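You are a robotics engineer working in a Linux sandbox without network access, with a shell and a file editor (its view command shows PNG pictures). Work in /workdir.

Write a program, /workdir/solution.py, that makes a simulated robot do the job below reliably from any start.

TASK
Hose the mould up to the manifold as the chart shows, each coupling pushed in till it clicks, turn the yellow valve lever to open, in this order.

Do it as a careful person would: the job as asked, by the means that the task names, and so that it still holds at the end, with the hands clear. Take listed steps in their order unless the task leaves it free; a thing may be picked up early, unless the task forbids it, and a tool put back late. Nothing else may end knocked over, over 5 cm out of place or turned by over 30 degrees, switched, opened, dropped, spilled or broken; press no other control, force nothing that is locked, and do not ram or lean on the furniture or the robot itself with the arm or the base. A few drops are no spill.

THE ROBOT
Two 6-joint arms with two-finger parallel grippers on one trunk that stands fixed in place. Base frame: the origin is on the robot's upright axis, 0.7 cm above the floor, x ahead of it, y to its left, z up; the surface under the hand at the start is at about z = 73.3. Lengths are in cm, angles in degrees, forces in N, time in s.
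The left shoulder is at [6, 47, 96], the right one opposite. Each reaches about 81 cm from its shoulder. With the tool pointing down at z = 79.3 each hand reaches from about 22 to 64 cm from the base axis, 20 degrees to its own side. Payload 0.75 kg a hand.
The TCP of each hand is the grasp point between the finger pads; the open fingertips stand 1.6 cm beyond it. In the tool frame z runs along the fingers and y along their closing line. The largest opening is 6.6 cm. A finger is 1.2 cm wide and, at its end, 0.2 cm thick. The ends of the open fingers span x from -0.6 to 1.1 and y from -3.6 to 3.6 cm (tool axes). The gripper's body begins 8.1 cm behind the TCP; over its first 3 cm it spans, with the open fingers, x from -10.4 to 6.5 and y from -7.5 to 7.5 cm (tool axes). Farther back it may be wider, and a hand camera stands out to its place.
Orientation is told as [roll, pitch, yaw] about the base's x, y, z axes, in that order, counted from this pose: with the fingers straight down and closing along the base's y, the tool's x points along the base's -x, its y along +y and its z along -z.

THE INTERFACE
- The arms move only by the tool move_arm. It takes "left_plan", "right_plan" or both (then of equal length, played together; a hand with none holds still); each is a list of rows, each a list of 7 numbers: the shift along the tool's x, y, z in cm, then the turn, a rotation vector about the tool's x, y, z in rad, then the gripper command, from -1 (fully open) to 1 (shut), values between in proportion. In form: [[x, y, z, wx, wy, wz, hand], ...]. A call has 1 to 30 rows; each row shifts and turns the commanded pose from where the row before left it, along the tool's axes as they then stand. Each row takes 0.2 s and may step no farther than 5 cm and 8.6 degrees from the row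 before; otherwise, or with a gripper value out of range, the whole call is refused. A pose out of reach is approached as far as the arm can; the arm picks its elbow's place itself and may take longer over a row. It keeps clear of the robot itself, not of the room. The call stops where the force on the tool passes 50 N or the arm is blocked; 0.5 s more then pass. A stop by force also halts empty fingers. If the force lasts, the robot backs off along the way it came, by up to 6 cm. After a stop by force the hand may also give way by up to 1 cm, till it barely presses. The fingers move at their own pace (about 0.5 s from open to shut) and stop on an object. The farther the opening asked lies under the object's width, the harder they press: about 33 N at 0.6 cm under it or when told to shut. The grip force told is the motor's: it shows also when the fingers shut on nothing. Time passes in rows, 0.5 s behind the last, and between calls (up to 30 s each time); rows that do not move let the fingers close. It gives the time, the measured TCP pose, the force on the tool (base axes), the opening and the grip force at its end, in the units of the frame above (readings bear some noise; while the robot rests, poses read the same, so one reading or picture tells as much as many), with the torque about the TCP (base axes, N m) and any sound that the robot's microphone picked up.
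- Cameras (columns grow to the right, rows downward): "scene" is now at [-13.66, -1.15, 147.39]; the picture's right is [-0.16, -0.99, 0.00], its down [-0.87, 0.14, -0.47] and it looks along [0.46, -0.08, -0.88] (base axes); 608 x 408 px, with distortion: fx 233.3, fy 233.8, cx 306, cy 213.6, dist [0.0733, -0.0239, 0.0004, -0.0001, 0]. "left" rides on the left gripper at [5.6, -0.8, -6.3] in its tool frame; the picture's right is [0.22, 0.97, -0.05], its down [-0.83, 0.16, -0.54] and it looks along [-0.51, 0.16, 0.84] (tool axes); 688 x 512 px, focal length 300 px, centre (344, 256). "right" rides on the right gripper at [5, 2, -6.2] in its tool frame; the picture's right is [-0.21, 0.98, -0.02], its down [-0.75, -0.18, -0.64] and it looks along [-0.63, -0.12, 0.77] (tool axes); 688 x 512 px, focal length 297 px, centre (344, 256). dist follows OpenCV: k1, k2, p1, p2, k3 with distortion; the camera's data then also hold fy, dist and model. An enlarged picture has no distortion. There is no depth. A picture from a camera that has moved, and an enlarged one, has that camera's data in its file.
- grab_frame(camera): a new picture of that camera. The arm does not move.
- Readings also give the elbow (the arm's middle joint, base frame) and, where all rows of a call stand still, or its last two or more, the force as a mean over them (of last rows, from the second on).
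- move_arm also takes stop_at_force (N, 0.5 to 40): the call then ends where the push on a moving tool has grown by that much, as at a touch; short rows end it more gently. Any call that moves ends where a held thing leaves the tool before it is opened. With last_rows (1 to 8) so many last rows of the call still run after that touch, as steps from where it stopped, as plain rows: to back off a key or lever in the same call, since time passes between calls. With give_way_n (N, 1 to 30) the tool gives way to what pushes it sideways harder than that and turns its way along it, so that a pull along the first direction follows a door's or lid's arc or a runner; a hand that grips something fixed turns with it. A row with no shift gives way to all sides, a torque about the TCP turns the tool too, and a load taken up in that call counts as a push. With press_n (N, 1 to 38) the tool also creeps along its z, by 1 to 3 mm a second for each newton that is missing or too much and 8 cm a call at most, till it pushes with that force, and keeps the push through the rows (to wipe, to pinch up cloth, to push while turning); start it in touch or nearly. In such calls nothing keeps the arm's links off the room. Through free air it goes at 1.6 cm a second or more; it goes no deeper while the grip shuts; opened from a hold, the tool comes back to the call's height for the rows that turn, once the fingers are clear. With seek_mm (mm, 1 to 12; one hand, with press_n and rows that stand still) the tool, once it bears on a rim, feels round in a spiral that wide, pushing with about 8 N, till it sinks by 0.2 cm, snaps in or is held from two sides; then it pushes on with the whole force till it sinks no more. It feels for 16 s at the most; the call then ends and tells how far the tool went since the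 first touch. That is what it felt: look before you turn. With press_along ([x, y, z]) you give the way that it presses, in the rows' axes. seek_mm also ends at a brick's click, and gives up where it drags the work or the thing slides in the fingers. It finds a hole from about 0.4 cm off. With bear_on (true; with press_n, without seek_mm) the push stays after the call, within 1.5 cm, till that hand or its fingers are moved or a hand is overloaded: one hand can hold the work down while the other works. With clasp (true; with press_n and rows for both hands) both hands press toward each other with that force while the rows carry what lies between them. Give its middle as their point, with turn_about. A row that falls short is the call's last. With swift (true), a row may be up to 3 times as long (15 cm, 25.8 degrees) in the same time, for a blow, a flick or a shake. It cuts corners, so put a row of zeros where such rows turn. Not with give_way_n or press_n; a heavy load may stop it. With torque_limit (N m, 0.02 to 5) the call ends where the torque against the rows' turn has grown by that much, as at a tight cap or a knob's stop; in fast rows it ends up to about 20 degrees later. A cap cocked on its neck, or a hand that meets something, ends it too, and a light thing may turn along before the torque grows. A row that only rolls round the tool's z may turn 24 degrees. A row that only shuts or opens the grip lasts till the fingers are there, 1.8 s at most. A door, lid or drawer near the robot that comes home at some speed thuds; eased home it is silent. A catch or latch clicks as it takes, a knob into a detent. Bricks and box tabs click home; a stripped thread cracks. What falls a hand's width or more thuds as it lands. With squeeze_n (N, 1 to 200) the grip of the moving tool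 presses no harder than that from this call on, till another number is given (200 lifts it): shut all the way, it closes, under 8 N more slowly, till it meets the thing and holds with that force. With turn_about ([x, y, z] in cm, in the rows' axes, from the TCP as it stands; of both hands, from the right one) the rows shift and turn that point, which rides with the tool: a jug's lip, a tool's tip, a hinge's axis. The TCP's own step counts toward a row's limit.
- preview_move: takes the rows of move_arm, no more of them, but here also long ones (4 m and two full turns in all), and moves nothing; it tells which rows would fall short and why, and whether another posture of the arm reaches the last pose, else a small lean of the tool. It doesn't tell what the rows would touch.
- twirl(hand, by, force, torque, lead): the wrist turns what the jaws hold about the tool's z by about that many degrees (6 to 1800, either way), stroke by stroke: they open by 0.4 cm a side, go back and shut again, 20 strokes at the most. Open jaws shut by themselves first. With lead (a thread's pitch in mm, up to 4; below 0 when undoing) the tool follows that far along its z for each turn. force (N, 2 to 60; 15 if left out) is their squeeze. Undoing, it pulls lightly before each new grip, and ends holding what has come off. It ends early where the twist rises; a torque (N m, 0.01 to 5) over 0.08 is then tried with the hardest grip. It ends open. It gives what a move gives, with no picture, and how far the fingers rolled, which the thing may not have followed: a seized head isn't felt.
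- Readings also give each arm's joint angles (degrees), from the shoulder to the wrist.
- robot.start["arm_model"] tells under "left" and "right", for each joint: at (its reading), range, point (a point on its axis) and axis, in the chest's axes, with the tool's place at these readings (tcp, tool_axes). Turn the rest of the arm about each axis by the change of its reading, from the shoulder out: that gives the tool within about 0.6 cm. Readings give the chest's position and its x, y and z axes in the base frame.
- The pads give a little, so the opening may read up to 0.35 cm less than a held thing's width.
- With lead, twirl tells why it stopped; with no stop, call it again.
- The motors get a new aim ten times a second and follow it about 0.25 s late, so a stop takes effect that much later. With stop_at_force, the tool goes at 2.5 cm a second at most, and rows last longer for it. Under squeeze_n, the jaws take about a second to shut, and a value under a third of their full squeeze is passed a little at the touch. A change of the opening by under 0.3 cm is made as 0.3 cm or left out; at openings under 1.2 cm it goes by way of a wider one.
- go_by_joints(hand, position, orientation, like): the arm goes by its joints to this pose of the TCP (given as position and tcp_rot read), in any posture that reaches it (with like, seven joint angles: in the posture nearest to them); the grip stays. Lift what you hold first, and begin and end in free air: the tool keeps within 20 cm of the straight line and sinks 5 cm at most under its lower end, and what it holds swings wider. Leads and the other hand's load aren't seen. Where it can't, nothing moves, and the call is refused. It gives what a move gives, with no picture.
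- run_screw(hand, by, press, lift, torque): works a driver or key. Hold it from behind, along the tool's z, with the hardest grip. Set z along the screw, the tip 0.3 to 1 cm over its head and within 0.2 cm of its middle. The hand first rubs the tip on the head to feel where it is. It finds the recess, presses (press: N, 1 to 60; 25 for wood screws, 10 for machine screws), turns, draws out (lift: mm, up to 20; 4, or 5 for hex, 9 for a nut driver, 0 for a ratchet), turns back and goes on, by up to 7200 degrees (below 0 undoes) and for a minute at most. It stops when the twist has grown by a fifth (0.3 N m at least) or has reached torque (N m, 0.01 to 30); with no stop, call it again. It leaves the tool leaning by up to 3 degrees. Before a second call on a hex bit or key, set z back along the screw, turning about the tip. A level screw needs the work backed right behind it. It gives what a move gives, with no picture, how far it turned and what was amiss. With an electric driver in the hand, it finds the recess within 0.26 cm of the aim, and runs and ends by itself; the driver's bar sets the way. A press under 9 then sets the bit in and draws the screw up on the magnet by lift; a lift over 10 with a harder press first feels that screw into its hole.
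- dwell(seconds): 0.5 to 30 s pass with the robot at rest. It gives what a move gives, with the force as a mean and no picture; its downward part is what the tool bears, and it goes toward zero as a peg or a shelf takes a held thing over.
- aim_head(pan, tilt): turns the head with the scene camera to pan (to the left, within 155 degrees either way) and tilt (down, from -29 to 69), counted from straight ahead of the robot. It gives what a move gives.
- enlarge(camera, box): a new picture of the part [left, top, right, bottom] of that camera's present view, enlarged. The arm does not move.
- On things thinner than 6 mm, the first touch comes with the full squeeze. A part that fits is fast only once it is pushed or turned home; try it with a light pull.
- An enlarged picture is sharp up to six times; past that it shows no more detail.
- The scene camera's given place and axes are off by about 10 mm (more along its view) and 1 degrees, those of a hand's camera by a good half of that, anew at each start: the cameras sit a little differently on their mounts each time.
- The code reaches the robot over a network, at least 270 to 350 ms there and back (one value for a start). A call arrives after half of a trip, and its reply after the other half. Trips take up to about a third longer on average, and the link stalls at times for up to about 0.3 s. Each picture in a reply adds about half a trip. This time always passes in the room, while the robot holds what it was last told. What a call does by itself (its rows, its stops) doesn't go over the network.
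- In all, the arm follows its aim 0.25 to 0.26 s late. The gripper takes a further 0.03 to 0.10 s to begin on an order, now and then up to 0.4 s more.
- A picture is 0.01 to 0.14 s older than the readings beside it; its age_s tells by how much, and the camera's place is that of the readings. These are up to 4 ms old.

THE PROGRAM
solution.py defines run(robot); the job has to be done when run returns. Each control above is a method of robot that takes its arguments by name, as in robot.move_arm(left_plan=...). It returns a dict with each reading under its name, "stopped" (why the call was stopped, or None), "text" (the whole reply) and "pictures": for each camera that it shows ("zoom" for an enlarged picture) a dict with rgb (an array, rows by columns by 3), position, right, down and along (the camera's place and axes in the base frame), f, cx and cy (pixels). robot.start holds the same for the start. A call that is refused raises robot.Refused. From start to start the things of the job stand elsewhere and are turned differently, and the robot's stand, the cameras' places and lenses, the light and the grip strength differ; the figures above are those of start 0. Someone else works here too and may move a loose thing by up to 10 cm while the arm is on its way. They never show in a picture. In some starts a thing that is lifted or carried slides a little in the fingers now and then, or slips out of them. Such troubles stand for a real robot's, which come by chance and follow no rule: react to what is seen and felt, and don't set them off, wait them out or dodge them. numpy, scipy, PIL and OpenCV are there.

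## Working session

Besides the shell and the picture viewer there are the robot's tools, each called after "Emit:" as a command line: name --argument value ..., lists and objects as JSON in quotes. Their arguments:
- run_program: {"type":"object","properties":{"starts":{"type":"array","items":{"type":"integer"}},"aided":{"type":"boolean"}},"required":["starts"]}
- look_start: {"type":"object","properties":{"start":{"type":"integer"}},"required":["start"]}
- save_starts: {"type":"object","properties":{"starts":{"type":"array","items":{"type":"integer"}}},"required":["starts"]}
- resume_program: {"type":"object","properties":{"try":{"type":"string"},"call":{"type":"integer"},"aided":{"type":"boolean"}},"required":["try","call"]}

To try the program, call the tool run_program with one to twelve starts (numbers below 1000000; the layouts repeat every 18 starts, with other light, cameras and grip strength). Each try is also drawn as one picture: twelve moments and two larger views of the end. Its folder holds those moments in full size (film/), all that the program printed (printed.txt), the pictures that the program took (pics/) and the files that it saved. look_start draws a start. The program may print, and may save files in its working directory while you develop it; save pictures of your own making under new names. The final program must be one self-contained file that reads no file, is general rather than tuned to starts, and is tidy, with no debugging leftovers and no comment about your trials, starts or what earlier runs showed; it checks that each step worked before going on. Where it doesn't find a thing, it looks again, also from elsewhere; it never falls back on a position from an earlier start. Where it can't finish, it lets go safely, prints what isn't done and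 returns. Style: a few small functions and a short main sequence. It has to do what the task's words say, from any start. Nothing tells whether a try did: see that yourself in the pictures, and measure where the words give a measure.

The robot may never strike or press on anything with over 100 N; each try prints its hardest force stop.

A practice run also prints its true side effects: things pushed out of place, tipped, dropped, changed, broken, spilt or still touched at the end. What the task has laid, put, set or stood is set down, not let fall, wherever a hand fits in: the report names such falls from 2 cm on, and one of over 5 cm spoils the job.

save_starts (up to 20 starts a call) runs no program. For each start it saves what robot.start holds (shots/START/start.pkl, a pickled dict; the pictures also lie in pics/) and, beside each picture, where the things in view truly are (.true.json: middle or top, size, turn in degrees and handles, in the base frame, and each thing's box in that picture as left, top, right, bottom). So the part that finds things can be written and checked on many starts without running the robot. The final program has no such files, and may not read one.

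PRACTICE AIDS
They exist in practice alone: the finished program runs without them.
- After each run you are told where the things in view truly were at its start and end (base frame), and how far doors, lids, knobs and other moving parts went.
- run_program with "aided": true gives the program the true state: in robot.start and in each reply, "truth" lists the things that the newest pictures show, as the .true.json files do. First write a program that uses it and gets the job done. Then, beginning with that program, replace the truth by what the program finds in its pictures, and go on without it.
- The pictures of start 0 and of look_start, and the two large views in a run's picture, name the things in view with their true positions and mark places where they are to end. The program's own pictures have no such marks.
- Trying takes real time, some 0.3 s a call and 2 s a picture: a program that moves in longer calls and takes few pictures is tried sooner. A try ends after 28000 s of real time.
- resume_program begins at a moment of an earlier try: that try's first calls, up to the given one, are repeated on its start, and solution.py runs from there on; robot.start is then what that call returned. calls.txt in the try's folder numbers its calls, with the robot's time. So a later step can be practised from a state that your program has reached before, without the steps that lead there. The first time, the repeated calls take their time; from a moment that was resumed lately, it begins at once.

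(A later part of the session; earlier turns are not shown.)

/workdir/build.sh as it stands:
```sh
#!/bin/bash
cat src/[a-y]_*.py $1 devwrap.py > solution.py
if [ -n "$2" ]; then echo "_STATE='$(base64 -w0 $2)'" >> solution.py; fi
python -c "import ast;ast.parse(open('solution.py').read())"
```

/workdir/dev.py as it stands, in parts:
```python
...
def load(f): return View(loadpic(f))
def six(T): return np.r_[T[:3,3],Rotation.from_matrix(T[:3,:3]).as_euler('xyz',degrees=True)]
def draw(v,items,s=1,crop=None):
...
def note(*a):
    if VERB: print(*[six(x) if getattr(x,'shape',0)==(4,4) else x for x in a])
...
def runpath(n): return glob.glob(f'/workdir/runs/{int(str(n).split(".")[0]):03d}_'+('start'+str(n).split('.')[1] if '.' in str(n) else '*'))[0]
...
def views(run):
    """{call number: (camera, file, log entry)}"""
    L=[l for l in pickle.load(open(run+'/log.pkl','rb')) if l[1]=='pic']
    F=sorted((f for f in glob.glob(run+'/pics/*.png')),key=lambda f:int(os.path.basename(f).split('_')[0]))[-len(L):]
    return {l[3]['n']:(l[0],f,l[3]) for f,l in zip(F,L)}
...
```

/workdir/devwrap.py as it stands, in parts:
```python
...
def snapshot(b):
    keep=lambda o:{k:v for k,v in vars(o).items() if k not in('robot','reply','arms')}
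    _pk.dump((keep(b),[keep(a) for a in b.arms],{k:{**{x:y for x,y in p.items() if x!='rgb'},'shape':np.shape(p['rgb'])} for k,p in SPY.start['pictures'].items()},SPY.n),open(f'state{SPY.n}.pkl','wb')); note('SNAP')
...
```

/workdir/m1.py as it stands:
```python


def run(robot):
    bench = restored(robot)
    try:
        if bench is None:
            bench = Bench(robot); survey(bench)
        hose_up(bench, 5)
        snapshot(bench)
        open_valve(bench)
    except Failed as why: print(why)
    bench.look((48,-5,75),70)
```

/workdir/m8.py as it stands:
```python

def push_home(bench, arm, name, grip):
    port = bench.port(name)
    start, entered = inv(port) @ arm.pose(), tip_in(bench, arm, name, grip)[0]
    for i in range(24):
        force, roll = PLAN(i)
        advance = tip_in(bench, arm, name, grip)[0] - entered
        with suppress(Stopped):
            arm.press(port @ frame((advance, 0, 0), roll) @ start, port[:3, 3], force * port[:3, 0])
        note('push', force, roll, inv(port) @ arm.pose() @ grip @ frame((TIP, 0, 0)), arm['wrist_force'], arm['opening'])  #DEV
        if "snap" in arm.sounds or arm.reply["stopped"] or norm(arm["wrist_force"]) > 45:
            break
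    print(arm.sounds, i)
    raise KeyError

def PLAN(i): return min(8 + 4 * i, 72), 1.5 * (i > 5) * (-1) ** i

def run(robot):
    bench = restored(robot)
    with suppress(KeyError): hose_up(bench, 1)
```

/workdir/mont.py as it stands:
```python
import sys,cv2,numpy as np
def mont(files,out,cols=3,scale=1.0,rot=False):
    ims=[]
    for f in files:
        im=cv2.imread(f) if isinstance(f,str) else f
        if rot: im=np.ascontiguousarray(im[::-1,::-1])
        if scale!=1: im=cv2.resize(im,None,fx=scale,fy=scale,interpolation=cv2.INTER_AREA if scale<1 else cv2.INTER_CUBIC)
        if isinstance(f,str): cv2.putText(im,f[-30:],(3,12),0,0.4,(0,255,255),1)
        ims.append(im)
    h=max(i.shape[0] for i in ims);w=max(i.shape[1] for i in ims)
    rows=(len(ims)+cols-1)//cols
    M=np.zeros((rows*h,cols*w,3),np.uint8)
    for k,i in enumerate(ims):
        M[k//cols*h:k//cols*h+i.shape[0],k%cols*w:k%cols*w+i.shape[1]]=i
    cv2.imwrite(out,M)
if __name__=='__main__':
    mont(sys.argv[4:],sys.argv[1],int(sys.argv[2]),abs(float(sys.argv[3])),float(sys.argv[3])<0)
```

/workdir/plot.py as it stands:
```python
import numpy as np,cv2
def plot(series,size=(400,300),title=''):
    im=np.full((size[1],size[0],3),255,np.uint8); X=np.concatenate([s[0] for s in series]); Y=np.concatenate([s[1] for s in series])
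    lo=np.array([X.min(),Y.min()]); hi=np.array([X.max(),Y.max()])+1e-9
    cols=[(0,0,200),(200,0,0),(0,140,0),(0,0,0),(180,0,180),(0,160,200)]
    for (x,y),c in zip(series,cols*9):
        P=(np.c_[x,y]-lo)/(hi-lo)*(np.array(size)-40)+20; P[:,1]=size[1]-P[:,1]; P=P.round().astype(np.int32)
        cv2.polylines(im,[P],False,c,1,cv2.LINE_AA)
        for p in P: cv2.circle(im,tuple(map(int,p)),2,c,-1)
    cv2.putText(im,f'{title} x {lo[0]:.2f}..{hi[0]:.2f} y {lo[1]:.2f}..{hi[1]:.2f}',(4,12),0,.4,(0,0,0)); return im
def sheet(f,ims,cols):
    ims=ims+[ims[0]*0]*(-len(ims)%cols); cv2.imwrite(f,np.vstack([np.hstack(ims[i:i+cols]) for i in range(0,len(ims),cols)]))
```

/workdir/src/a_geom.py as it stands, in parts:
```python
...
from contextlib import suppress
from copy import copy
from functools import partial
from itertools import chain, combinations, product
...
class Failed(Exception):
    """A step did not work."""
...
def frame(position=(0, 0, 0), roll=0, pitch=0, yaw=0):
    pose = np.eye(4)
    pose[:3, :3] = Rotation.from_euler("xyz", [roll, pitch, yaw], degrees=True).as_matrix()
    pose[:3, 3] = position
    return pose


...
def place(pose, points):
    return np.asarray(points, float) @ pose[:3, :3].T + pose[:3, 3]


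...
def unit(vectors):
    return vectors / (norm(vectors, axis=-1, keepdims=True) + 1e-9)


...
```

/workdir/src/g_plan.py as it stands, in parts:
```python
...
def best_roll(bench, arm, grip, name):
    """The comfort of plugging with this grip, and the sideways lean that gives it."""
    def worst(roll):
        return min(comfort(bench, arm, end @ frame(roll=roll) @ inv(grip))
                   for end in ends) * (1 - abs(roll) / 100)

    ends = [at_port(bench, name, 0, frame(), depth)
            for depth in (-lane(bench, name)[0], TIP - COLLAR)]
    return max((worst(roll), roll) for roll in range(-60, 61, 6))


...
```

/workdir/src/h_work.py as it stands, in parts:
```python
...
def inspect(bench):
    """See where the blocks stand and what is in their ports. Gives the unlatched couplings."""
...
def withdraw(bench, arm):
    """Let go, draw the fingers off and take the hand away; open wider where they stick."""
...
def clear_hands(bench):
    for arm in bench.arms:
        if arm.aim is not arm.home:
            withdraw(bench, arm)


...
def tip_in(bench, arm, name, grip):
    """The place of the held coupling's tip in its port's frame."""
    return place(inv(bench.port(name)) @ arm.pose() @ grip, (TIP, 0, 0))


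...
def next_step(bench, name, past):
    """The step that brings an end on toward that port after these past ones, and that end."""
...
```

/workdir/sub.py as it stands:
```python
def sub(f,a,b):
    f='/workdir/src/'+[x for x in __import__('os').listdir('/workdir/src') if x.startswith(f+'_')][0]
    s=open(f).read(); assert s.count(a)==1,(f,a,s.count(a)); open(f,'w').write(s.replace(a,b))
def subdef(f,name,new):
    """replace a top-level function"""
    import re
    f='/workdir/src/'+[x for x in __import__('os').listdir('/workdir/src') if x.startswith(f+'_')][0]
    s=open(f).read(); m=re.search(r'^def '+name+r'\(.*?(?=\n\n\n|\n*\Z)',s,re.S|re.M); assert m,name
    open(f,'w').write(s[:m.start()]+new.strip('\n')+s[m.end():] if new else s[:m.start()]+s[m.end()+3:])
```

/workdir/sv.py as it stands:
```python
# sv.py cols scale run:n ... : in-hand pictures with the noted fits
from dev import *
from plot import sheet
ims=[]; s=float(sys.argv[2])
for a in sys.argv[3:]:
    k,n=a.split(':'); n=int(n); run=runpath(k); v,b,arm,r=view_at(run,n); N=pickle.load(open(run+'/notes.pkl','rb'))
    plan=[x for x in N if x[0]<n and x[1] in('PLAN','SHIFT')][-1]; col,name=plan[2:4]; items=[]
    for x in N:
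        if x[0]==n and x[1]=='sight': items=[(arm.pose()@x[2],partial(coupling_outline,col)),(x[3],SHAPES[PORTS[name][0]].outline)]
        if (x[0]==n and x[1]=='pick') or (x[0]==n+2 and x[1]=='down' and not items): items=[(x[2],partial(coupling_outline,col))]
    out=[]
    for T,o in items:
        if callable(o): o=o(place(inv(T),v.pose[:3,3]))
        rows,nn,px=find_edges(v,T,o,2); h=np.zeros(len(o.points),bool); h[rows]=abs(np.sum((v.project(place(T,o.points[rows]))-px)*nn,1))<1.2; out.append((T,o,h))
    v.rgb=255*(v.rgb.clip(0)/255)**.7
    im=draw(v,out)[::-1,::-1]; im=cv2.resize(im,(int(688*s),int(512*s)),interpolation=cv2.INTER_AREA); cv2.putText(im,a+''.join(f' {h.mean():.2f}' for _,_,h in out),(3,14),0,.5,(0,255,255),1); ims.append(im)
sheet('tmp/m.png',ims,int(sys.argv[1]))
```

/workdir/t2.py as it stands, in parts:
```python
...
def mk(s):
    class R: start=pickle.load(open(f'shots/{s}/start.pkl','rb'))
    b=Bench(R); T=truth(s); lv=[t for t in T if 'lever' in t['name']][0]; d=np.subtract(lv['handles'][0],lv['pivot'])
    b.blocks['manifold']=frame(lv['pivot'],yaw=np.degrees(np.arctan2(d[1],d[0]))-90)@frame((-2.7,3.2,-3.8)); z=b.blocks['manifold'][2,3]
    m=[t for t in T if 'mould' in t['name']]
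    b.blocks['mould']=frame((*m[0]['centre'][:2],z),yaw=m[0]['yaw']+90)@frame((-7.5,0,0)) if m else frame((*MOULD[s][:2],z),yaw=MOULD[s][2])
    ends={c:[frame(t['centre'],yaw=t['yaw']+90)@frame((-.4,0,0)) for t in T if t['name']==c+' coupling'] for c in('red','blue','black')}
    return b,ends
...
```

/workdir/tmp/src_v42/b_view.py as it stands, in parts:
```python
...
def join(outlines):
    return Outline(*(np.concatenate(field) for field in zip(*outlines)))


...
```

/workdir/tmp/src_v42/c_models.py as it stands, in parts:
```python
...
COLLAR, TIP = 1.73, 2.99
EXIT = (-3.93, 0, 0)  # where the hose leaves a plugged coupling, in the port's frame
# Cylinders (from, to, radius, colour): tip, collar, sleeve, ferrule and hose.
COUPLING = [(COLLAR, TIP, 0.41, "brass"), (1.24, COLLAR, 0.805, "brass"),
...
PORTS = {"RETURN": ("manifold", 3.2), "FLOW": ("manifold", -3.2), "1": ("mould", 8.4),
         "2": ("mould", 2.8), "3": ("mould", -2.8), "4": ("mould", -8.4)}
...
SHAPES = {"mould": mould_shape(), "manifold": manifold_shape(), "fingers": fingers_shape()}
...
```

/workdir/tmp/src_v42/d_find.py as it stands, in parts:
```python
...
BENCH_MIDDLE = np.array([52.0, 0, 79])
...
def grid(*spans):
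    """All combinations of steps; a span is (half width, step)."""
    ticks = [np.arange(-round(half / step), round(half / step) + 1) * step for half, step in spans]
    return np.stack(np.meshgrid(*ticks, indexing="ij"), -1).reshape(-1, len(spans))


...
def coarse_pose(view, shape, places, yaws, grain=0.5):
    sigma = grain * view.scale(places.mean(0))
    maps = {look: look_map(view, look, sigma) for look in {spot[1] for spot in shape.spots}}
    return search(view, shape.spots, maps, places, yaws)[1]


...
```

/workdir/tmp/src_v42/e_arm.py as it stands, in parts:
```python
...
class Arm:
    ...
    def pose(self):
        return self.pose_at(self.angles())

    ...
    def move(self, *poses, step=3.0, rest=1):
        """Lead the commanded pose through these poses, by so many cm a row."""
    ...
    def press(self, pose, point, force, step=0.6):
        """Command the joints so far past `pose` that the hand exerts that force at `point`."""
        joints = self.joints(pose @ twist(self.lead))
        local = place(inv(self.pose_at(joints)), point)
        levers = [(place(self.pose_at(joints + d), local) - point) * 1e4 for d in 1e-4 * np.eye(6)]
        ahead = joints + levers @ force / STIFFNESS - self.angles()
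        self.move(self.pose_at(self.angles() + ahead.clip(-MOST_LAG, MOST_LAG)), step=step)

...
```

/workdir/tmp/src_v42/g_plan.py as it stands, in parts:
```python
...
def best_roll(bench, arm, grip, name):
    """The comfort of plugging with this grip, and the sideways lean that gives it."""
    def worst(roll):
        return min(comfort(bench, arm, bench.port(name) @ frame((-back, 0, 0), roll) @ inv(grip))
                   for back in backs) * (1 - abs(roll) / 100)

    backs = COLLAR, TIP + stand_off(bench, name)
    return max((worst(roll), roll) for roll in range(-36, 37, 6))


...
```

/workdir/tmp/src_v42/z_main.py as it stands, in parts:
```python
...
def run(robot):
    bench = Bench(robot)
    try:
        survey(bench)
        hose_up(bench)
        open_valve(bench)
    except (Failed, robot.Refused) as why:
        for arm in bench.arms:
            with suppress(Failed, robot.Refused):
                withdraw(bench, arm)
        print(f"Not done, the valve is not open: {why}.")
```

```bash
cd /workdir; cat > tmp/ed.py <<'EOF'
from sub import *
sub('g','range(-60, 61, 6))','range(-36, 37, 6))')
sub('a','from copy import copy\n','')
subdef('g','turn_of','''
def span(bench, colour):
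    """The length of a taut hose between its ports, round the mould's nearer corner if need be."""
    start, end = (place(inv(bench.blocks["mould"]) @ bench.port(name), EXIT)
                  for name in bench.chart[colour])
    corner = np.array([-0.5, np.copysign(12, start[1]), 0])
    hindered = abs(start[1]) > 12 and np.cross(corner - end, start - end)[2] * start[1] < 0
    return norm(start - corner) + norm(end - corner) if hindered else norm(start - end)


def plugging_order(bench):
    """The ports that can be served: the mould's own loop from the right, the rest from the left."""
    def turn(name):
        across = any(PORTS[port][0] == "manifold" for port in bench.chart[bench.colour(name)])
        return list(PORTS).index(name) * (1 if across else -1)

    order = sorted(PORTS, key=turn)
    for colour, (first, last) in bench.chart.items():
        if span(bench, colour) > LONGEST_HOSE:
            print(f"The {colour} hose does not reach from port {first} to port {last}.")
            order.remove(last)
    return order
''')
sub('c','''# Cylinders (from''','''LONGEST_HOSE = 43
# Cylinders (from''')
subdef('h','hose_up','''
def hose_up(bench, patience=8):
    """Look, take a step toward the first empty port, and so on; come back to a stubborn one."""
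    past = {name: [] for name in plugging_order(bench)}
    while True:
        snapshot(bench)  #DEV
        unlatched = inspect(bench)
        waiting = [name for name in past if name not in bench.plugged]
        name = min(waiting, key=lambda name: len(past[name]) // patience, default=None)
        if name is None or len(past[name]) == 2 * patience:
            break
        try:
            if name in unlatched:
                step, end = push_again, unlatched[name]
            else:
                step, end = next_step(bench, name, past[name])
            step(bench, name, end)
        except Failed as why:
            print(f"Port {name}: {why}.")
            note('FAILED', str(why)[:60])  #DEV
            step = Failed
        past[name].append(step)
        clear_hands(bench)
    if len(bench.plugged) < len(PORTS):
        raise Failed("the valve has to stay shut while a port is empty")
''')
subdef('h','push_home','''
def push_home(bench, arm, name, grip):
    """Push along the bore, ever harder and then with a wiggle, till it clicks; ease off."""
    port = bench.port(name)
    start, entered = inv(port) @ arm.pose(), tip_in(bench, arm, name, grip)[0]
    for force, wiggle in zip(range(8, 73, 4), [0] * 6 + [1.5, -1.5] * 6):
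        advance = frame((tip_in(bench, arm, name, grip)[0] - entered, 0, 0), wiggle)
        with suppress(Stopped):
            arm.press(port @ advance @ start, port[:3, 3], force * port[:3, 0])
        note('push', force, inv(port) @ arm.pose() @ grip @ frame((TIP, 0, 0)), arm['wrist_force'])  #DEV
        astray = norm(tip_in(bench, arm, name, grip) - (1.1, 0, 0)) > 1
        if "snap" in arm.sounds or astray or arm.reply["stopped"] or norm(arm["wrist_force"]) > 45:
            break
    with suppress(Stopped):
        arm.move(arm.pose(), step=1)
    if "snap" not in arm.sounds:
        raise Failed(f"the coupling did not click in port {name}")
    bench.plugged.add(name)
''')
sub('z','''        print(f"Not done, the valve is not open: {why}.")''','''        undone = [f"port {name}" for name in PORTS if name not in bench.plugged] + ["the valve"]
        print(f"Stopped: {why}. Not done: {', '.join(undone)}.")''')
sub('z','''        for arm in bench.arms:
            with suppress(Failed, robot.Refused):
                withdraw(bench, arm)
''','''        with suppress(Failed, robot.Refused):
            clear_hands(bench)
''')
EOF
PYTHONPATH=. python tmp/ed.py; ./build.sh m1.py; cat > t31.py <<'EOF'
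from t2 import *
for s in range(18):
    b,E=mk(s); b.chart={'red':['RETURN','4'],'blue':['FLOW','1'],'black':['2','3']}; print(s,[round(span(b,c),1) for c in b.chart],end='; ')
EOF
python t31.py | sed 's/np.float64//g'; sed -i 's/hose_up(bench, 5)/hose_up(bench)/' m1.py; ./build.sh m1.py
```

```text
0 [(39.6), (16.9), (5.6)]; 1 [(35.5), (12.3), (5.6)]; 2 [(35.1), (12.5), (5.6)]; 3 [(37.8), (14.9), (5.6)]; 4 [(37.6), (15.0), (5.6)]; 5 [(38.0), (15.7), (5.6)]; 6 [(48.1), (26.1), (5.6)]; 7 [(39.5), (17.3), (5.6)]; 8 [(22.8), (15.3), (5.6)]; 9 [(37.3), (14.4), (5.6)]; 10 [(44.1), (22.0), (5.6)]; 11 [(44.8), (22.8), (5.6)]; 12 [(32.5), (11.1), (5.6)]; 13 [(39.9), (18.0), (5.6)]; 14 [(32.9), (10.6), (5.6)]; 15 [(48.2), (26.1), (5.6)]; 16 [(31.4), (10.5), (5.6)]; 17 [(26.8), (12.9), (5.6)]; 
```

Emit:
run_program --starts '[36,37,38,39,40,41,43,45,48,49,50,52]' --aided true

```text
start 36: the program ran to its end; ended at 773 s after 410 calls; force stops 0; side effects: none; picture: runs/050_start36/film.png
truly, at the start (base frame, cm): black hose middle [27.0, 6.2, 73.8]; black coupling middle [27.6, 19.1, 74.2], turned -30.0 degrees; black coupling middle [40.2, 8.0, 74.2], turned -58.0 degrees; red hose middle [38.7, -10.9, 73.8]; red coupling middle [49.1, -1.0, 74.2], turned -100.0 degrees; red coupling middle [51.1, -21.8, 74.2], turned -90.0 degrees; blue hose middle [31.8, -35.4, 73.8]; blue coupling middle [41.2, -28.0, 74.2], turned -95.0 degrees; blue coupling middle [43.6, -43.7, 74.2], turned -100.0 degrees; yellow valve lever middle [54.1, 10.2, 83.3], turned to 0.0 degrees (shut 0.0, open 90.0); steel mould middle [63.0, -14.8, 78.6], turned -66.0 degrees
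truly, at the end (base frame, cm): black hose middle [45.7, -22.8, 77.3]; black coupling middle [53.8, -15.8, 78.9], turned -66.0 degrees; black coupling middle [56.1, -21.0, 78.9], turned -65.0 degrees; red hose middle [48.6, -8.6, 79.4]; red coupling middle [58.4, -26.0, 78.9], turned 112.0 degrees; red coupling middle [49.6, 11.6, 78.9], turned 98.0 degrees; blue hose middle [40.8, -4.7, 77.6]; blue coupling middle [51.4, -10.7, 78.8], turned 114.0 degrees; blue coupling middle [50.2, 5.3, 78.9], turned 95.0 degrees; yellow valve lever middle [59.0, 6.1, 83.3], turned to 90.0 degrees (shut 0.0, open 90.0)
truly, parts that move: yellow valve lever turns from 0 (shut) to 90 (open) degrees: 0 at the start, 0 to 90 on the way, 90 at the end

start 37: the program ran to its end; ended at 754 s after 400 calls; force stops 0; side effects: none; picture: runs/050_start37/film.png
truly, at the start (base frame, cm): black hose middle [37.2, 20.6, 73.8]; black coupling middle [48.2, 25.5, 74.1], turned -88.0 degrees; black coupling middle [46.8, 16.0, 74.1], turned -84.0 degrees; red hose middle [32.4, -0.3, 73.7]; red coupling middle [44.7, 10.3, 74.1], turned -102.0 degrees; red coupling middle [39.9, -17.9, 74.1], turned -126.0 degrees; blue hose middle [35.4, -17.1, 74.0]; blue coupling middle [43.4, -23.9, 74.1], turned -175.0 degrees; blue coupling middle [33.7, -30.7, 74.1], turned -163.0 degrees; yellow valve lever middle [55.3, 10.6, 83.2], turned to 0.0 degrees (shut 0.0, open 90.0); steel mould middle [60.8, -14.6, 78.5], turned -90.0 degrees
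truly, at the end (base frame, cm): black hose middle [41.8, -14.7, 76.8]; black coupling middle [51.9, -11.8, 78.8], turned -90.0 degrees; black coupling middle [52.0, -17.5, 78.8], turned -89.0 degrees; red hose middle [43.4, -5.5, 78.3]; red coupling middle [51.0, 12.4, 78.8], turned -87.0 degrees; red coupling middle [52.0, -23.0, 78.8], turned -90.0 degrees; blue hose middle [41.0, -0.5, 76.7]; blue coupling middle [51.2, 6.0, 78.8], turned -88.0 degrees; blue coupling middle [51.9, -6.3, 78.8], turned -88.0 degrees; yellow valve lever middle [60.0, 6.3, 83.2], turned to 90.0 degrees (shut 0.0, open 90.0)
truly, parts that move: yellow valve lever turns from 0 (shut) to 90 (open) degrees: 0 at the start, 0 to 90 on the way, 90 at the end

start 38: the program ran to its end; ended at 650 s after 343 calls; force stops 0; side effects: none; picture: runs/050_start38/film.png
truly, at the start (base frame, cm): black hose middle [36.5, 12.3, 75.1]; black coupling middle [43.1, 22.6, 75.4], turned -58.0 degrees; black coupling middle [48.3, 11.3, 75.4], turned -67.0 degrees; red hose middle [25.0, -6.8, 75.0]; red coupling middle [39.3, 5.2, 75.4], turned -81.0 degrees; red coupling middle [31.5, -22.8, 75.4], turned -115.0 degrees; blue hose middle [32.4, -47.1, 75.1]; blue coupling middle [35.8, -35.1, 75.4], turned -53.0 degrees; blue coupling middle [45.2, -45.1, 75.4], turned -49.0 degrees; yellow valve lever middle [53.0, 0.2, 84.5], turned to 0.0 degrees (shut 0.0, open 90.0); steel mould middle [59.0, -26.0, 79.8], turned -99.0 degrees
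truly, at the end (base frame, cm): black hose middle [40.1, -23.1, 78.3]; black coupling middle [50.7, -21.9, 80.1], turned -100.0 degrees; black coupling middle [49.8, -27.4, 80.1], turned -98.0 degrees; red hose middle [40.7, -14.8, 79.5]; red coupling middle [48.8, 2.3, 80.1], turned -93.0 degrees; red coupling middle [49.0, -32.9, 80.1], turned -99.0 degrees; blue hose middle [39.6, -10.3, 77.8]; blue coupling middle [48.4, -4.0, 80.1], turned -93.0 degrees; blue coupling middle [51.6, -16.4, 80.1], turned -99.0 degrees; yellow valve lever middle [57.2, -4.5, 84.5], turned to 90.0 degrees (shut 0.0, open 90.0); red tape gun middle [45.2, 74.7, 77.4], turned 2.0 degrees
truly, parts that move: yellow valve lever turns from 0 (shut) to 90 (open) degrees: 0 at the start, 0 to 90 on the way, 90 at the end

start 39: the program crashed; ended at 15 s after 12 calls; force stops 0; side effects: none; picture: runs/050_start39/film.png
truly, at the start (base frame, cm): black hose middle [28.6, 33.7, 73.7]; black coupling middle [36.5, 26.2, 74.1], turned -157.0 degrees; black coupling middle [31.8, 23.6, 74.1], turned -138.0 degrees; red hose middle [25.4, -1.5, 73.7]; red coupling middle [34.0, 7.6, 74.1], turned -98.0 degrees; red coupling middle [38.6, -4.8, 74.1], turned -54.0 degrees; blue hose middle [26.9, -23.5, 73.7]; blue coupling middle [35.9, -23.2, 74.1], turned -131.0 degrees; blue coupling middle [38.0, -28.5, 74.1], turned -87.0 degrees; yellow valve lever middle [51.6, 15.5, 83.2], turned to 0.0 degrees (shut 0.0, open 90.0); steel mould middle [57.0, -9.2, 78.5], turned -79.0 degrees
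truly, at the end (base frame, cm): black hose middle [28.6, 33.7, 73.7]; black coupling middle [36.5, 26.2, 74.1], turned -157.0 degrees; black coupling middle [31.8, 23.6, 74.1], turned -138.0 degrees; red hose middle [25.4, -1.5, 73.7]; red coupling middle [34.0, 7.6, 74.1], turned -98.0 degrees; red coupling middle [38.6, -4.8, 74.1], turned -54.0 degrees; blue hose middle [26.9, -23.5, 73.7]; blue coupling middle [35.9, -23.2, 74.1], turned -131.0 degrees; blue coupling middle [38.0, -28.5, 74.1], turned -87.0 degrees; yellow valve lever middle [51.6, 15.5, 83.2], turned to 0.0 degrees (shut 0.0, open 90.0)
truly, parts that move: yellow valve lever turns from 0 (shut) to 90 (open) degrees: 0 at the start, 0 to 0 on the way, 0 at the end
Traceback (most recent call last):
  File "solution.py", line 1460, in run
    try: _run(SPY)
         ~~~~^^^^^
  File "solution.py", line 1435, in run
    bench = Bench(robot); survey(bench)
                          ~~~~~~^^^^^^^
  File "solution.py", line 802, in survey
    bench.blocks = {name: find_block_anywhere(view, name) for name in ("manifold", "mould")}
                          ~~~~~~~~~~~~~~~~~~~^^^^^^^^^^^^
  File "solution.py", line 420, in find_block_anywhere
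    pose = find_block(view, name, guess, 1, 1)
  File "solution.py", line 412, in find_block
    pose, hits = fit(view, pose, outline, 0.6, (3, 3, 3, tilt, tilt, 6))
                 ~~~^^^^^^^^^^^^^^^^^^^^^^^^^^^^^^^^^^^^^^^^^^^^^^^^^^^^
  File "solution.py", line 220, in fit
    rows, normals, pixels = find_edges(view, pose, edges, span)
                            ~~~~~~~~~~^^^^^^^^^^^^^^^^^^^^^^^^^
  File "solution.py", line 194, in find_edges
    level = np.einsum("nsc,nc->ns", rgb, np.array([CHANNELS[c] for c in outline.colours]))
ValueError: einstein sum subscripts string contains too many subscripts for operand 1

start 40: the program ran to its end; ended at 651 s after 360 calls; force stops 0; side effects: none; picture: runs/050_start40/film.png
truly, at the start (base frame, cm): black hose middle [31.3, 11.1, 74.6]; black coupling middle [42.7, 17.0, 74.9], turned -87.0 degrees; black coupling middle [40.1, 2.0, 74.9], turned -110.0 degrees; red hose middle [30.7, -18.3, 74.5]; red coupling middle [41.3, -5.2, 74.9], turned -74.0 degrees; red coupling middle [42.2, -25.7, 74.9], turned -67.0 degrees; blue hose middle [27.8, -25.3, 74.8]; blue coupling middle [40.3, -20.1, 74.9], turned -98.0 degrees; blue coupling middle [35.9, -35.6, 74.9], turned -108.0 degrees; yellow valve lever middle [52.6, 3.2, 84.0], turned to 0.0 degrees (shut 0.0, open 90.0); steel mould middle [56.8, -22.1, 79.3], turned -77.0 degrees
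truly, at the end (base frame, cm): black hose middle [38.4, -26.6, 77.7]; black coupling middle [47.6, -21.4, 79.6], turned -78.0 degrees; black coupling middle [48.9, -26.8, 79.6], turned -77.0 degrees; red hose middle [42.1, -14.5, 79.7]; red coupling middle [48.2, 4.7, 79.6], turned -83.0 degrees; red coupling middle [50.2, -32.2, 79.7], turned -78.0 degrees; blue hose middle [37.2, -9.6, 79.3]; blue coupling middle [46.3, -15.9, 79.6], turned 104.0 degrees; blue coupling middle [48.6, -1.6, 79.6], turned -84.0 degrees; yellow valve lever middle [57.4, -0.9, 84.0], turned to 89.7 degrees (shut 0.0, open 90.0); red tape gun middle [35.1, 76.1, 76.9], turned 9.0 degrees
truly, parts that move: yellow valve lever turns from 0 (shut) to 90 (open) degrees: 0 at the start, 0 to 89.7 on the way, 89.7 at the end

start 41: the program ran to its end; ended at 734 s after 385 calls; force stops 0; side effects: none; picture: runs/050_start41/film.png
truly, at the start (base frame, cm): black hose middle [31.5, 29.2, 74.6]; black coupling middle [43.7, 31.3, 74.9], turned -112.0 degrees; black coupling middle [37.5, 18.0, 74.9], turned -123.0 degrees; red hose middle [26.5, -10.9, 74.5]; red coupling middle [34.4, 4.3, 74.9], turned -64.0 degrees; red coupling middle [40.1, -20.0, 74.9], turned -82.0 degrees; blue hose middle [33.2, -27.1, 75.0]; blue coupling middle [43.8, -26.3, 75.0], turned -124.0 degrees; blue coupling middle [43.0, -34.6, 74.9], turned -99.0 degrees; yellow valve lever middle [46.5, 6.8, 84.0], turned to 0.0 degrees (shut 0.0, open 90.0); steel mould middle [62.3, -11.4, 79.3], turned -55.0 degrees
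truly, at the end (base frame, cm): black hose middle [46.8, -22.4, 77.7]; black coupling middle [53.5, -14.2, 79.6], turned -55.0 degrees; black coupling middle [56.7, -18.8, 79.6], turned -55.0 degrees; red hose middle [45.2, -9.6, 80.0]; red coupling middle [42.1, 8.6, 79.6], turned -87.0 degrees; red coupling middle [59.9, -23.3, 79.6], turned -56.0 degrees; blue hose middle [37.2, -7.9, 77.5]; blue coupling middle [50.3, -9.6, 79.6], turned 125.0 degrees; blue coupling middle [42.2, 2.3, 79.6], turned -89.0 degrees; yellow valve lever middle [51.0, 2.4, 84.0], turned to 90.0 degrees (shut 0.0, open 90.0); red tape gun middle [33.8, 80.7, 76.9], turned 5.0 degrees
truly, parts that move: yellow valve lever turns from 0 (shut) to 90 (open) degrees: 0 at the start, 0 to 90 on the way, 90 at the end

start 43: the program ran to its end; ended at 571 s after 313 calls; force stops 0; side effects: none; picture: runs/050_start43/film.png
truly, at the start (base frame, cm): black hose middle [46.6, 13.4, 74.1]; black coupling middle [57.2, 16.6, 74.4], turned -102.0 degrees; black coupling middle [56.5, 7.3, 74.4], turned -97.0 degrees; red hose middle [27.1, -22.9, 74.0]; red coupling middle [32.0, -7.8, 74.4], turned -62.0 degrees; red coupling middle [42.3, -27.3, 74.4], turned -62.0 degrees; blue hose middle [25.0, -36.4, 74.2]; blue coupling middle [27.0, -23.3, 74.5], turned -43.0 degrees; blue coupling middle [39.2, -36.0, 74.4], turned -61.0 degrees; yellow valve lever middle [51.7, 0.0, 83.5], turned to 0.0 degrees (shut 0.0, open 90.0); steel mould middle [64.6, -20.8, 78.8], turned -52.0 degrees
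truly, at the end (base frame, cm): black hose middle [49.7, -32.5, 77.5]; black coupling middle [59.4, -28.4, 79.1], turned -51.0 degrees; black coupling middle [55.9, -24.1, 79.1], turned 127.0 degrees; red hose middle [50.1, -17.4, 79.7]; red coupling middle [47.3, 1.8, 79.2], turned -86.0 degrees; red coupling middle [62.9, -32.8, 79.2], turned -54.0 degrees; blue hose middle [40.6, -15.3, 77.3]; blue coupling middle [47.5, -4.6, 79.1], turned -87.0 degrees; blue coupling middle [52.5, -19.6, 79.1], turned -53.0 degrees; yellow valve lever middle [56.3, -4.1, 83.5], turned to 86.7 degrees (shut 0.0, open 90.0); red tape gun middle [37.7, 73.6, 76.4], turned 6.0 degrees
truly, parts that move: yellow valve lever turns from 0 (shut) to 90 (open) degrees: 0 at the start, 0 to 86.7 on the way, 86.7 at the end

start 45: the program crashed; ended at 15 s after 12 calls; force stops 0; side effects: none; picture: runs/050_start45/film.png
truly, at the start (base frame, cm): black hose middle [37.5, 15.8, 75.5]; black coupling middle [47.1, 19.7, 75.5], turned -95.0 degrees; black coupling middle [48.7, 12.0, 75.5], turned -88.0 degrees; red hose middle [27.1, 3.5, 75.1]; red coupling middle [43.3, 9.0, 75.5], turned -107.0 degrees; red coupling middle [30.8, -12.4, 75.5], turned -124.0 degrees; blue hose middle [34.0, -24.1, 75.1]; blue coupling middle [48.2, -21.5, 75.5], turned -113.0 degrees; blue coupling middle [35.8, -39.2, 75.5], turned -148.0 degrees; yellow valve lever middle [55.1, 0.8, 84.5], turned to 0.0 degrees (shut 0.0, open 90.0); steel mould middle [64.5, -23.1, 79.9], turned -80.0 degrees
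truly, at the end (base frame, cm): black hose middle [37.5, 15.8, 75.5]; black coupling middle [47.1, 19.7, 75.5], turned -95.0 degrees; black coupling middle [48.7, 12.0, 75.5], turned -88.0 degrees; red hose middle [27.1, 3.5, 75.1]; red coupling middle [43.3, 9.0, 75.5], turned -107.0 degrees; red coupling middle [30.8, -12.4, 75.5], turned -124.0 degrees; blue hose middle [34.0, -24.1, 75.1]; blue coupling middle [48.2, -21.5, 75.5], turned -113.0 degrees; blue coupling middle [35.8, -39.2, 75.5], turned -148.0 degrees; yellow valve lever middle [55.1, 0.8, 84.5], turned to 0.0 degrees (shut 0.0, open 90.0)
truly, parts that move: yellow valve lever turns from 0 (shut) to 90 (open) degrees: 0 at the start, 0 to 0 on the way, 0 at the end
Traceback (most recent call last):
  File "solution.py", line 1460, in run
    try: _run(SPY)
         ~~~~^^^^^
  File "solution.py", line 1435, in run
    bench = Bench(robot); survey(bench)
                          ~~~~~~^^^^^^^
  File "solution.py", line 802, in survey
    bench.blocks = {name: find_block_anywhere(view, name) for name in ("manifold", "mould")}
                          ~~~~~~~~~~~~~~~~~~~^^^^^^^^^^^^
  File "solution.py", line 420, in find_block_anywhere
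    pose = find_block(view, name, guess, 1, 1)
  File "solution.py", line 412, in find_block
    pose, hits = fit(view, pose, outline, 0.6, (3, 3, 3, tilt, tilt, 6))
                 ~~~^^^^^^^^^^^^^^^^^^^^^^^^^^^^^^^^^^^^^^^^^^^^^^^^^^^^
  File "solution.py", line 220, in fit
    rows, normals, pixels = find_edges(view, pose, edges, span)
                            ~~~~~~~~~~^^^^^^^^^^^^^^^^^^^^^^^^^
  File "solution.py", line 194, in find_edges
    level = np.einsum("nsc,nc->ns", rgb, np.array([CHANNELS[c] for c in outline.colours]))
ValueError: einstein sum subscripts string contains too many subscripts for operand 1

start 48: the program ran to its end; ended at 736 s after 400 calls; force stops 0; side effects: none; picture: runs/050_start48/film.png
truly, at the start (base frame, cm): black hose middle [41.9, 17.8, 75.4]; black coupling middle [50.3, 20.0, 75.8], turned -108.0 degrees; black coupling middle [53.4, 17.6, 75.8], turned -71.0 degrees; red hose middle [27.3, -9.8, 75.4]; red coupling middle [39.1, 3.0, 75.8], turned -81.0 degrees; red coupling middle [37.6, -22.5, 75.8], turned -97.0 degrees; blue hose middle [31.5, -22.9, 75.7]; blue coupling middle [41.5, -15.9, 75.8], turned -89.0 degrees; blue coupling middle [42.7, -26.4, 75.8], turned -72.0 degrees; yellow valve lever middle [54.0, 3.2, 84.8], turned to 0.0 degrees (shut 0.0, open 90.0); steel mould middle [56.9, -23.5, 80.2], turned -115.0 degrees
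truly, at the end (base frame, cm): black hose middle [39.5, -15.9, 78.3]; black coupling middle [50.0, -17.3, 80.4], turned -115.0 degrees; black coupling middle [47.7, -22.4, 80.4], turned -114.0 degrees; red hose middle [39.1, -8.7, 78.5]; red coupling middle [50.0, 5.6, 80.4], turned -97.0 degrees; red coupling middle [45.4, -27.5, 80.5], turned -115.0 degrees; blue hose middle [39.5, 0.1, 79.1]; blue coupling middle [40.2, -10.4, 75.9], turned 173.0 degrees; blue coupling middle [49.2, -0.7, 80.5], turned -96.0 degrees; yellow valve lever middle [54.0, 3.2, 84.8], turned to 0.0 degrees (shut 0.0, open 90.0)
truly, parts that move: yellow valve lever turns from 0 (shut) to 90 (open) degrees: 0 at the start, 0 to 0 on the way, 0 at the end
Port 1: no hand can get at the blue hose.
Port 1: no hand can get at the blue hose.
Port 1: no hand can get at the blue hose.
Port 1: no hand can get at the blue hose.
Port 1: no hand can get at the blue hose.
Port 1: no hand can get at the blue hose.
Port 1: no hand can get at the blue hose.
Port 1: no hand can get at the blue hose.
Port 1: no hand can get at the blue hose.
Port 1: no hand can get at the blue hose.
Port 1: no hand can get at the blue hose.
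Port 1: no hand can get at the blue hose.
Port 1: no hand can get at the blue hose.
Port 1: no hand can get at the blue hose.
Port 1: no hand can get at the blue hose.
the valve has to stay shut while a port is empty

start 49: the program ran to its end; ended at 776 s after 427 calls; force stops 0; side effects: none; picture: runs/050_start49/film.png
truly, at the start (base frame, cm): black hose middle [30.4, 10.5, 74.3]; black coupling middle [40.0, 17.4, 74.7], turned -76.0 degrees; black coupling middle [41.3, 7.5, 74.7], turned -80.0 degrees; red hose middle [25.5, -14.4, 74.3]; red coupling middle [37.4, -7.1, 74.7], turned -113.0 degrees; red coupling middle [35.8, -26.7, 74.7], turned -98.0 degrees; blue hose middle [25.1, -39.4, 74.3]; blue coupling middle [38.6, -36.4, 74.7], turned -102.0 degrees; blue coupling middle [32.4, -45.9, 74.7], turned -83.0 degrees; yellow valve lever middle [50.2, -0.1, 83.7], turned to 0.0 degrees (shut 0.0, open 90.0); steel mould middle [51.8, -23.7, 79.1], turned -63.0 degrees
truly, at the end (base frame, cm): black hose middle [34.7, -32.3, 77.8]; black coupling middle [42.7, -25.2, 79.3], turned -64.0 degrees; black coupling middle [45.2, -30.2, 79.3], turned -63.0 degrees; red hose middle [40.1, -17.6, 79.7]; red coupling middle [45.9, 1.9, 79.3], turned -88.0 degrees; red coupling middle [47.7, -35.1, 79.4], turned -65.0 degrees; blue hose middle [33.1, -13.5, 80.1]; blue coupling middle [40.2, -20.2, 79.3], turned 116.0 degrees; blue coupling middle [45.8, -4.5, 79.4], turned -89.0 degrees; yellow valve lever middle [54.6, -4.4, 83.7], turned to 86.9 degrees (shut 0.0, open 90.0); red tape gun middle [39.5, 74.1, 76.7], turned 4.0 degrees
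truly, parts that move: yellow valve lever turns from 0 (shut) to 90 (open) degrees: 0 at the start, 0 to 86.9 on the way, 86.9 at the end
Port 1: the blue coupling was not gripped.

start 50: the program ran to its end; ended at 888 s after 459 calls; force stops 0; side effects: none; picture: runs/050_start50/film.png
truly, at the start (base frame, cm): black hose middle [24.5, 26.8, 74.4]; black coupling middle [36.7, 24.9, 74.7], turned -123.0 degrees; black coupling middle [28.4, 15.7, 74.7], turned -133.0 degrees; red hose middle [29.7, 0.3, 74.3]; red coupling middle [38.7, 15.2, 74.7], turned -65.0 degrees; red coupling middle [41.5, -6.0, 74.7], turned -58.0 degrees; blue hose middle [28.3, -35.2, 74.4]; blue coupling middle [39.3, -34.7, 74.7], turned -126.0 degrees; blue coupling middle [36.7, -44.8, 74.7], turned -110.0 degrees; yellow valve lever middle [49.3, 8.0, 83.8], turned to 0.0 degrees (shut 0.0, open 90.0); steel mould middle [55.0, -17.0, 79.1], turned -103.0 degrees
truly, at the end (base frame, cm): black hose middle [37.3, -10.9, 77.4]; black coupling middle [46.9, -12.3, 79.4], turned -103.0 degrees; black coupling middle [45.7, -17.7, 79.4], turned -104.0 degrees; red hose middle [35.8, -5.4, 78.5]; red coupling middle [45.0, 10.1, 79.4], turned -91.0 degrees; red coupling middle [44.5, -23.2, 79.4], turned -103.0 degrees; blue hose middle [36.2, -1.6, 76.9]; blue coupling middle [44.9, 3.7, 79.4], turned -92.0 degrees; blue coupling middle [48.2, -6.9, 79.4], turned -101.0 degrees; yellow valve lever middle [53.7, 3.4, 83.8], turned to 90.0 degrees (shut 0.0, open 90.0)
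truly, parts that move: yellow valve lever turns from 0 (shut) to 90 (open) degrees: 0 at the start, 0 to 90 on the way, 90 at the end

start 52: the program ran to its end; ended at 723 s after 386 calls; force stops 0; side effects: none; picture: runs/050_start52/film.png
truly, at the start (base frame, cm): black hose middle [27.8, 9.9, 75.0]; black coupling middle [38.1, 16.3, 75.3], turned -79.0 degrees; black coupling middle [37.8, 7.2, 75.3], turned -74.0 degrees; red hose middle [31.1, -14.2, 74.9]; red coupling middle [39.3, -0.7, 75.3], turned -75.0 degrees; red coupling middle [44.9, -21.9, 75.3], turned -75.0 degrees; blue hose middle [31.3, -39.3, 75.0]; blue coupling middle [36.0, -27.6, 75.3], turned -53.0 degrees; blue coupling middle [40.8, -35.3, 75.3], turned -24.0 degrees; yellow valve lever middle [49.9, 4.7, 84.4], turned to 0.0 degrees (shut 0.0, open 90.0); steel mould middle [58.3, -20.1, 79.7], turned -105.0 degrees
truly, at the end (base frame, cm): black hose middle [39.9, -15.1, 78.3]; black coupling middle [50.5, -15.0, 80.0], turned -106.0 degrees; black coupling middle [49.0, -20.5, 80.0], turned -104.0 degrees; red hose middle [37.2, -8.9, 78.9]; red coupling middle [45.4, 6.2, 80.0], turned -85.0 degrees; red coupling middle [47.6, -25.8, 80.0], turned -105.0 degrees; blue hose middle [38.8, -5.9, 77.6]; blue coupling middle [46.0, -0.1, 80.0], turned -85.0 degrees; blue coupling middle [52.0, -9.6, 80.0], turned -105.0 degrees; yellow valve lever middle [54.8, 0.6, 84.4], turned to 90.0 degrees (shut 0.0, open 90.0); red tape gun middle [31.5, 77.3, 77.3], turned 10.0 degrees
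truly, parts that move: yellow valve lever turns from 0 (shut) to 90 (open) degrees: 0 at the start, 0 to 90 on the way, 90 at the end
```

```bash
cd /workdir; python su.py 50 | cut -c1-620; rm -f tmp/m.png; python sv.py 2 0.9 50.39:12 50.45:12
```

```text
050_start36 @46 3 r0.3 t28 F24 | @82 2 r1.0 t16 F28 | @117 TUG red r t22 op0.64 | @131 TUG red r t22 op0.58 | @148 shift red r t28 | @172 RET l1.0 t16 F20 | @205 shift blue r t10 | @226 FLO l1.0 t16 F24 | @260 1 r1.0 t16 F20 | @293 TUG red r t22 op0.58 | @307 TUG red r t10 op0.58 | @321 4 r1.0 t16 F28 | @364 lever [89, -2]
050_start37 @48 shift black l t28 | @70 3 r1.0 t16 F20 | @103 shift black l t28 dn3 [-0.1 -0.1 0.4] | @128 2 r1.0 t16 F20 | @163 RET l1.0 t16 F20 | @196 shift blue r t22 | @217 FLO l0.2 t4 F12 | @248 1 r1.0 t16 h16 F16 | @280 TUG red l t22 op0.64 | @297 TUG red l t4 op0.6 | @311 4 r1.0 t16 F24 | @347 lever [88, -1]
050_start38 @48 shift black l t28 | @70 3 r1.0 t16 F24 | @106 2 r0.9 t16 F24 | @140 RET l0.9 t16 F24 | @174 FLO r0.7 t10 F28 | @209 1 r1.0 t16 F20 | @242 TUG red r t22 op0.59 | @256 4 r1.0 t16 F28 | @298 lever [87, 0]
050_start39 
050_start40 @48 3 r0.3 t28 F32 | @86 2 r1.0 t16 F32 | @122 RET r0.5 t16 h19 runs6/2 F28 | @165 FLO r0.9 t16 F24 | @199 1 r1.0 t16 F24 | @233 TUG red l t22 op0.51 | @247 TUG red l t22 op0.58 | @261 TUG red r t22 op0.64 | @275 4 r1.0 t10 F28 | @313 lever [87, 0]
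050_start41 @46 shift black l t22 | @68 3 r1.0 t16 F20 | @103 TUG black r t22 op0.6 | @117 2 r1.0 t16 F32 | @153 RET l1.0 t16 F12 | @184 FLO r0.8 t16 F20 | @217 TUG blue r t16 op0.63 | @231 1 r1.0 t16 F20 | @264 TUG red l t22 op0.6 | @278 TUG red l t22 op0.54 | @292 TUG red l t16 op0.39 | @306 4 r1.0 t22 F20 | @341 lever [86, 0]
050_start43 @40 shift black l t28 | @62 3 r1.0 t16 F28 | @97 2 r1.0 t16 F20 | @130 RET r0.7 t16 F20 | @163 FLO r1.0 t16 op1.73 F20 | @198 1 r1.0 t16 F24 | @232 4 r1.0 t16 F28 | @275 lever [87, 3]
050_start45 
050_start48 @48 shift black l t28 | @70 3 r1.0 t16 F20 | @103 shift black l t28 | @123 2 r1.0 t16 F24 | @157 RET l1.0 t16 F24 | @191 FLO r0.8 t22 F28 | @226 TUG blue l t22 op0.64 | @240 ? FAIL can get at the blue hose | @247 1 r0.8 t10 FAIL can get at the blue hose | @251 ? FAIL can get at the blue hose | @258 ? FAIL can get at the blue hose | @265 ? FAIL can get at the blue hose | @272 1 r1.0 t16 FAIL can get at the blue hose | @294 ? FAIL can get at the blue hose | @301 TUG red l t22 op0.67 | @315 TUG red r t28 op0.64 | @332 4 r1.0 t16 F20 | @365 1 r0.9 t16 FAIL can get at the blue hose | @369 1 r1.0 t16 FAIL c
050_start49 @44 shift black l t28 | @66 3 r1.0 t16 F24 | @103 2 r1.0 t16 F20 | @135 RET r0.8 t16 F16 | @167 FLO r0.4 t4 F16 | @205 TUG blue r t28 op0.36 | @219 1 r1.0 t16 dn4 [ 0.3 -0.4 0.1] op1.91 FAIL coupling was not gripped | @242 1 r1.0 t16 F20 | @275 TUG red l t22 op0.59 | @292 TUG red l t22 op0.66 | @306 4 r1.0 t16 F24 | @343 lever [92, 65, 2]
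050_start50 @48 shift black l t16 | @68 3 r1.0 t16 F20 | @101 shift black l t22 | @121 2 r1.0 t16 F20 | @154 RET l1.0 t16 F24 | @188 FLO r0.7 t16 F20 | @223 TUG blue r t28 op0.0 | @240 TUG blue r t28 op0.61 | @254 TUG blue r t22 op0.63 | @268 1 r0.9 t22 F24 | @302 TUG red l t22 op0.55 | @319 TUG red l t10 op0.34 | @335 TUG red l t4 op0.65 | @352 shift red l t22 | @372 4 r0.3 t28 F20 | @407 lever [87, 0]
050_start52 @48 3 r0.5 t28 F32 | @87 2 r0.7 t22 F24 | @124 TUG red l t22 op0.66 | @138 RET l1.0 t16 F20 | @171 FLO r0.8 t10 F20 | @204 1 r1.0 t16 F24 | @244 TUG red l t22 op0.51 | @258 TUG red l t22 op0.54 | @275 TUG red r t-2 op0.62 | @289 4 r1.0 t16 F24 | @325 lever [88, -1]Traceback (most recent call last):
  File "/workdir/sv.py", line 6, in <module>
    k,n=a.split(':'); n=int(n); run=runpath(k); v,b,arm,r=view_at(run,n); N=pickle.load(open(run+'/notes.pkl','rb'))
                                                          ~~~~~~~^^^^^^^
  File "/workdir/dev.py", line 44, in view_at
    cam,f,r=(V or views(run))[n]; b=bench_of(run,n); v=load(f); a=None
                                    ~~~~~~~~^^^^^^^
  File "/workdir/dev.py", line 32, in bench_of
    fs=sorted(glob.glob(run+'/state*.pkl'),key=lambda f:int(f.split('state')[-1][:-4])); f=([x for x in fs if int(x.split('state')[-1][:-4])<=n] or fs[:1])[-1]
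                                                                                           ~~~~~~~~~~~~~~~~~~~~~~~~~~~~~~~~~~~~~~~~~~~~~~~~~~~~~~~~~~~~~~~~^^^^
IndexError: list index out of range
```

View /workdir/tmp/m.png

```text
The path /workdir/tmp/m.png does not exist. Please provide a valid path.
```

```bash
cd /workdir; cat > t32.py <<'EOF'
from dev import *
from plot import sheet
ims=[]
for k in ('50.39','50.45'):
    run=runpath(k); V=views(run); v=load(V[12][1]); items=[]
    places = BENCH_MIDDLE + grid((28, 0.7), (45, 0.7), (0, 1))
    for name in ('manifold','mould'):
        g=coarse_pose(v, SHAPES[name], places, range(-115, 116, 5), grain=0.6); print(k,name,six(g),unit(place(inv(g), v.pose[:3, 3]))); items.append((g,SHAPES[name].outline,None))
    ims.append(draw(v,items))
sheet('tmp/m.png',ims,2)
EOF
python t32.py
```

```text
50.39 manifold [46.4 13.3 79.   0.   0.  -5. ] [-0.62 -0.21  0.76]
50.39 mould [ 47.1 -10.5  79.    0.    0.   10. ] [-0.62  0.22  0.76]
50.45 manifold [ 50.6  -1.4  79.    0.    0.  -10. ] [-0.66 -0.11  0.74]
50.45 mould [ 56.2 -25.2  79.    0.    0.   10. ] [-0.63  0.36  0.69]
```

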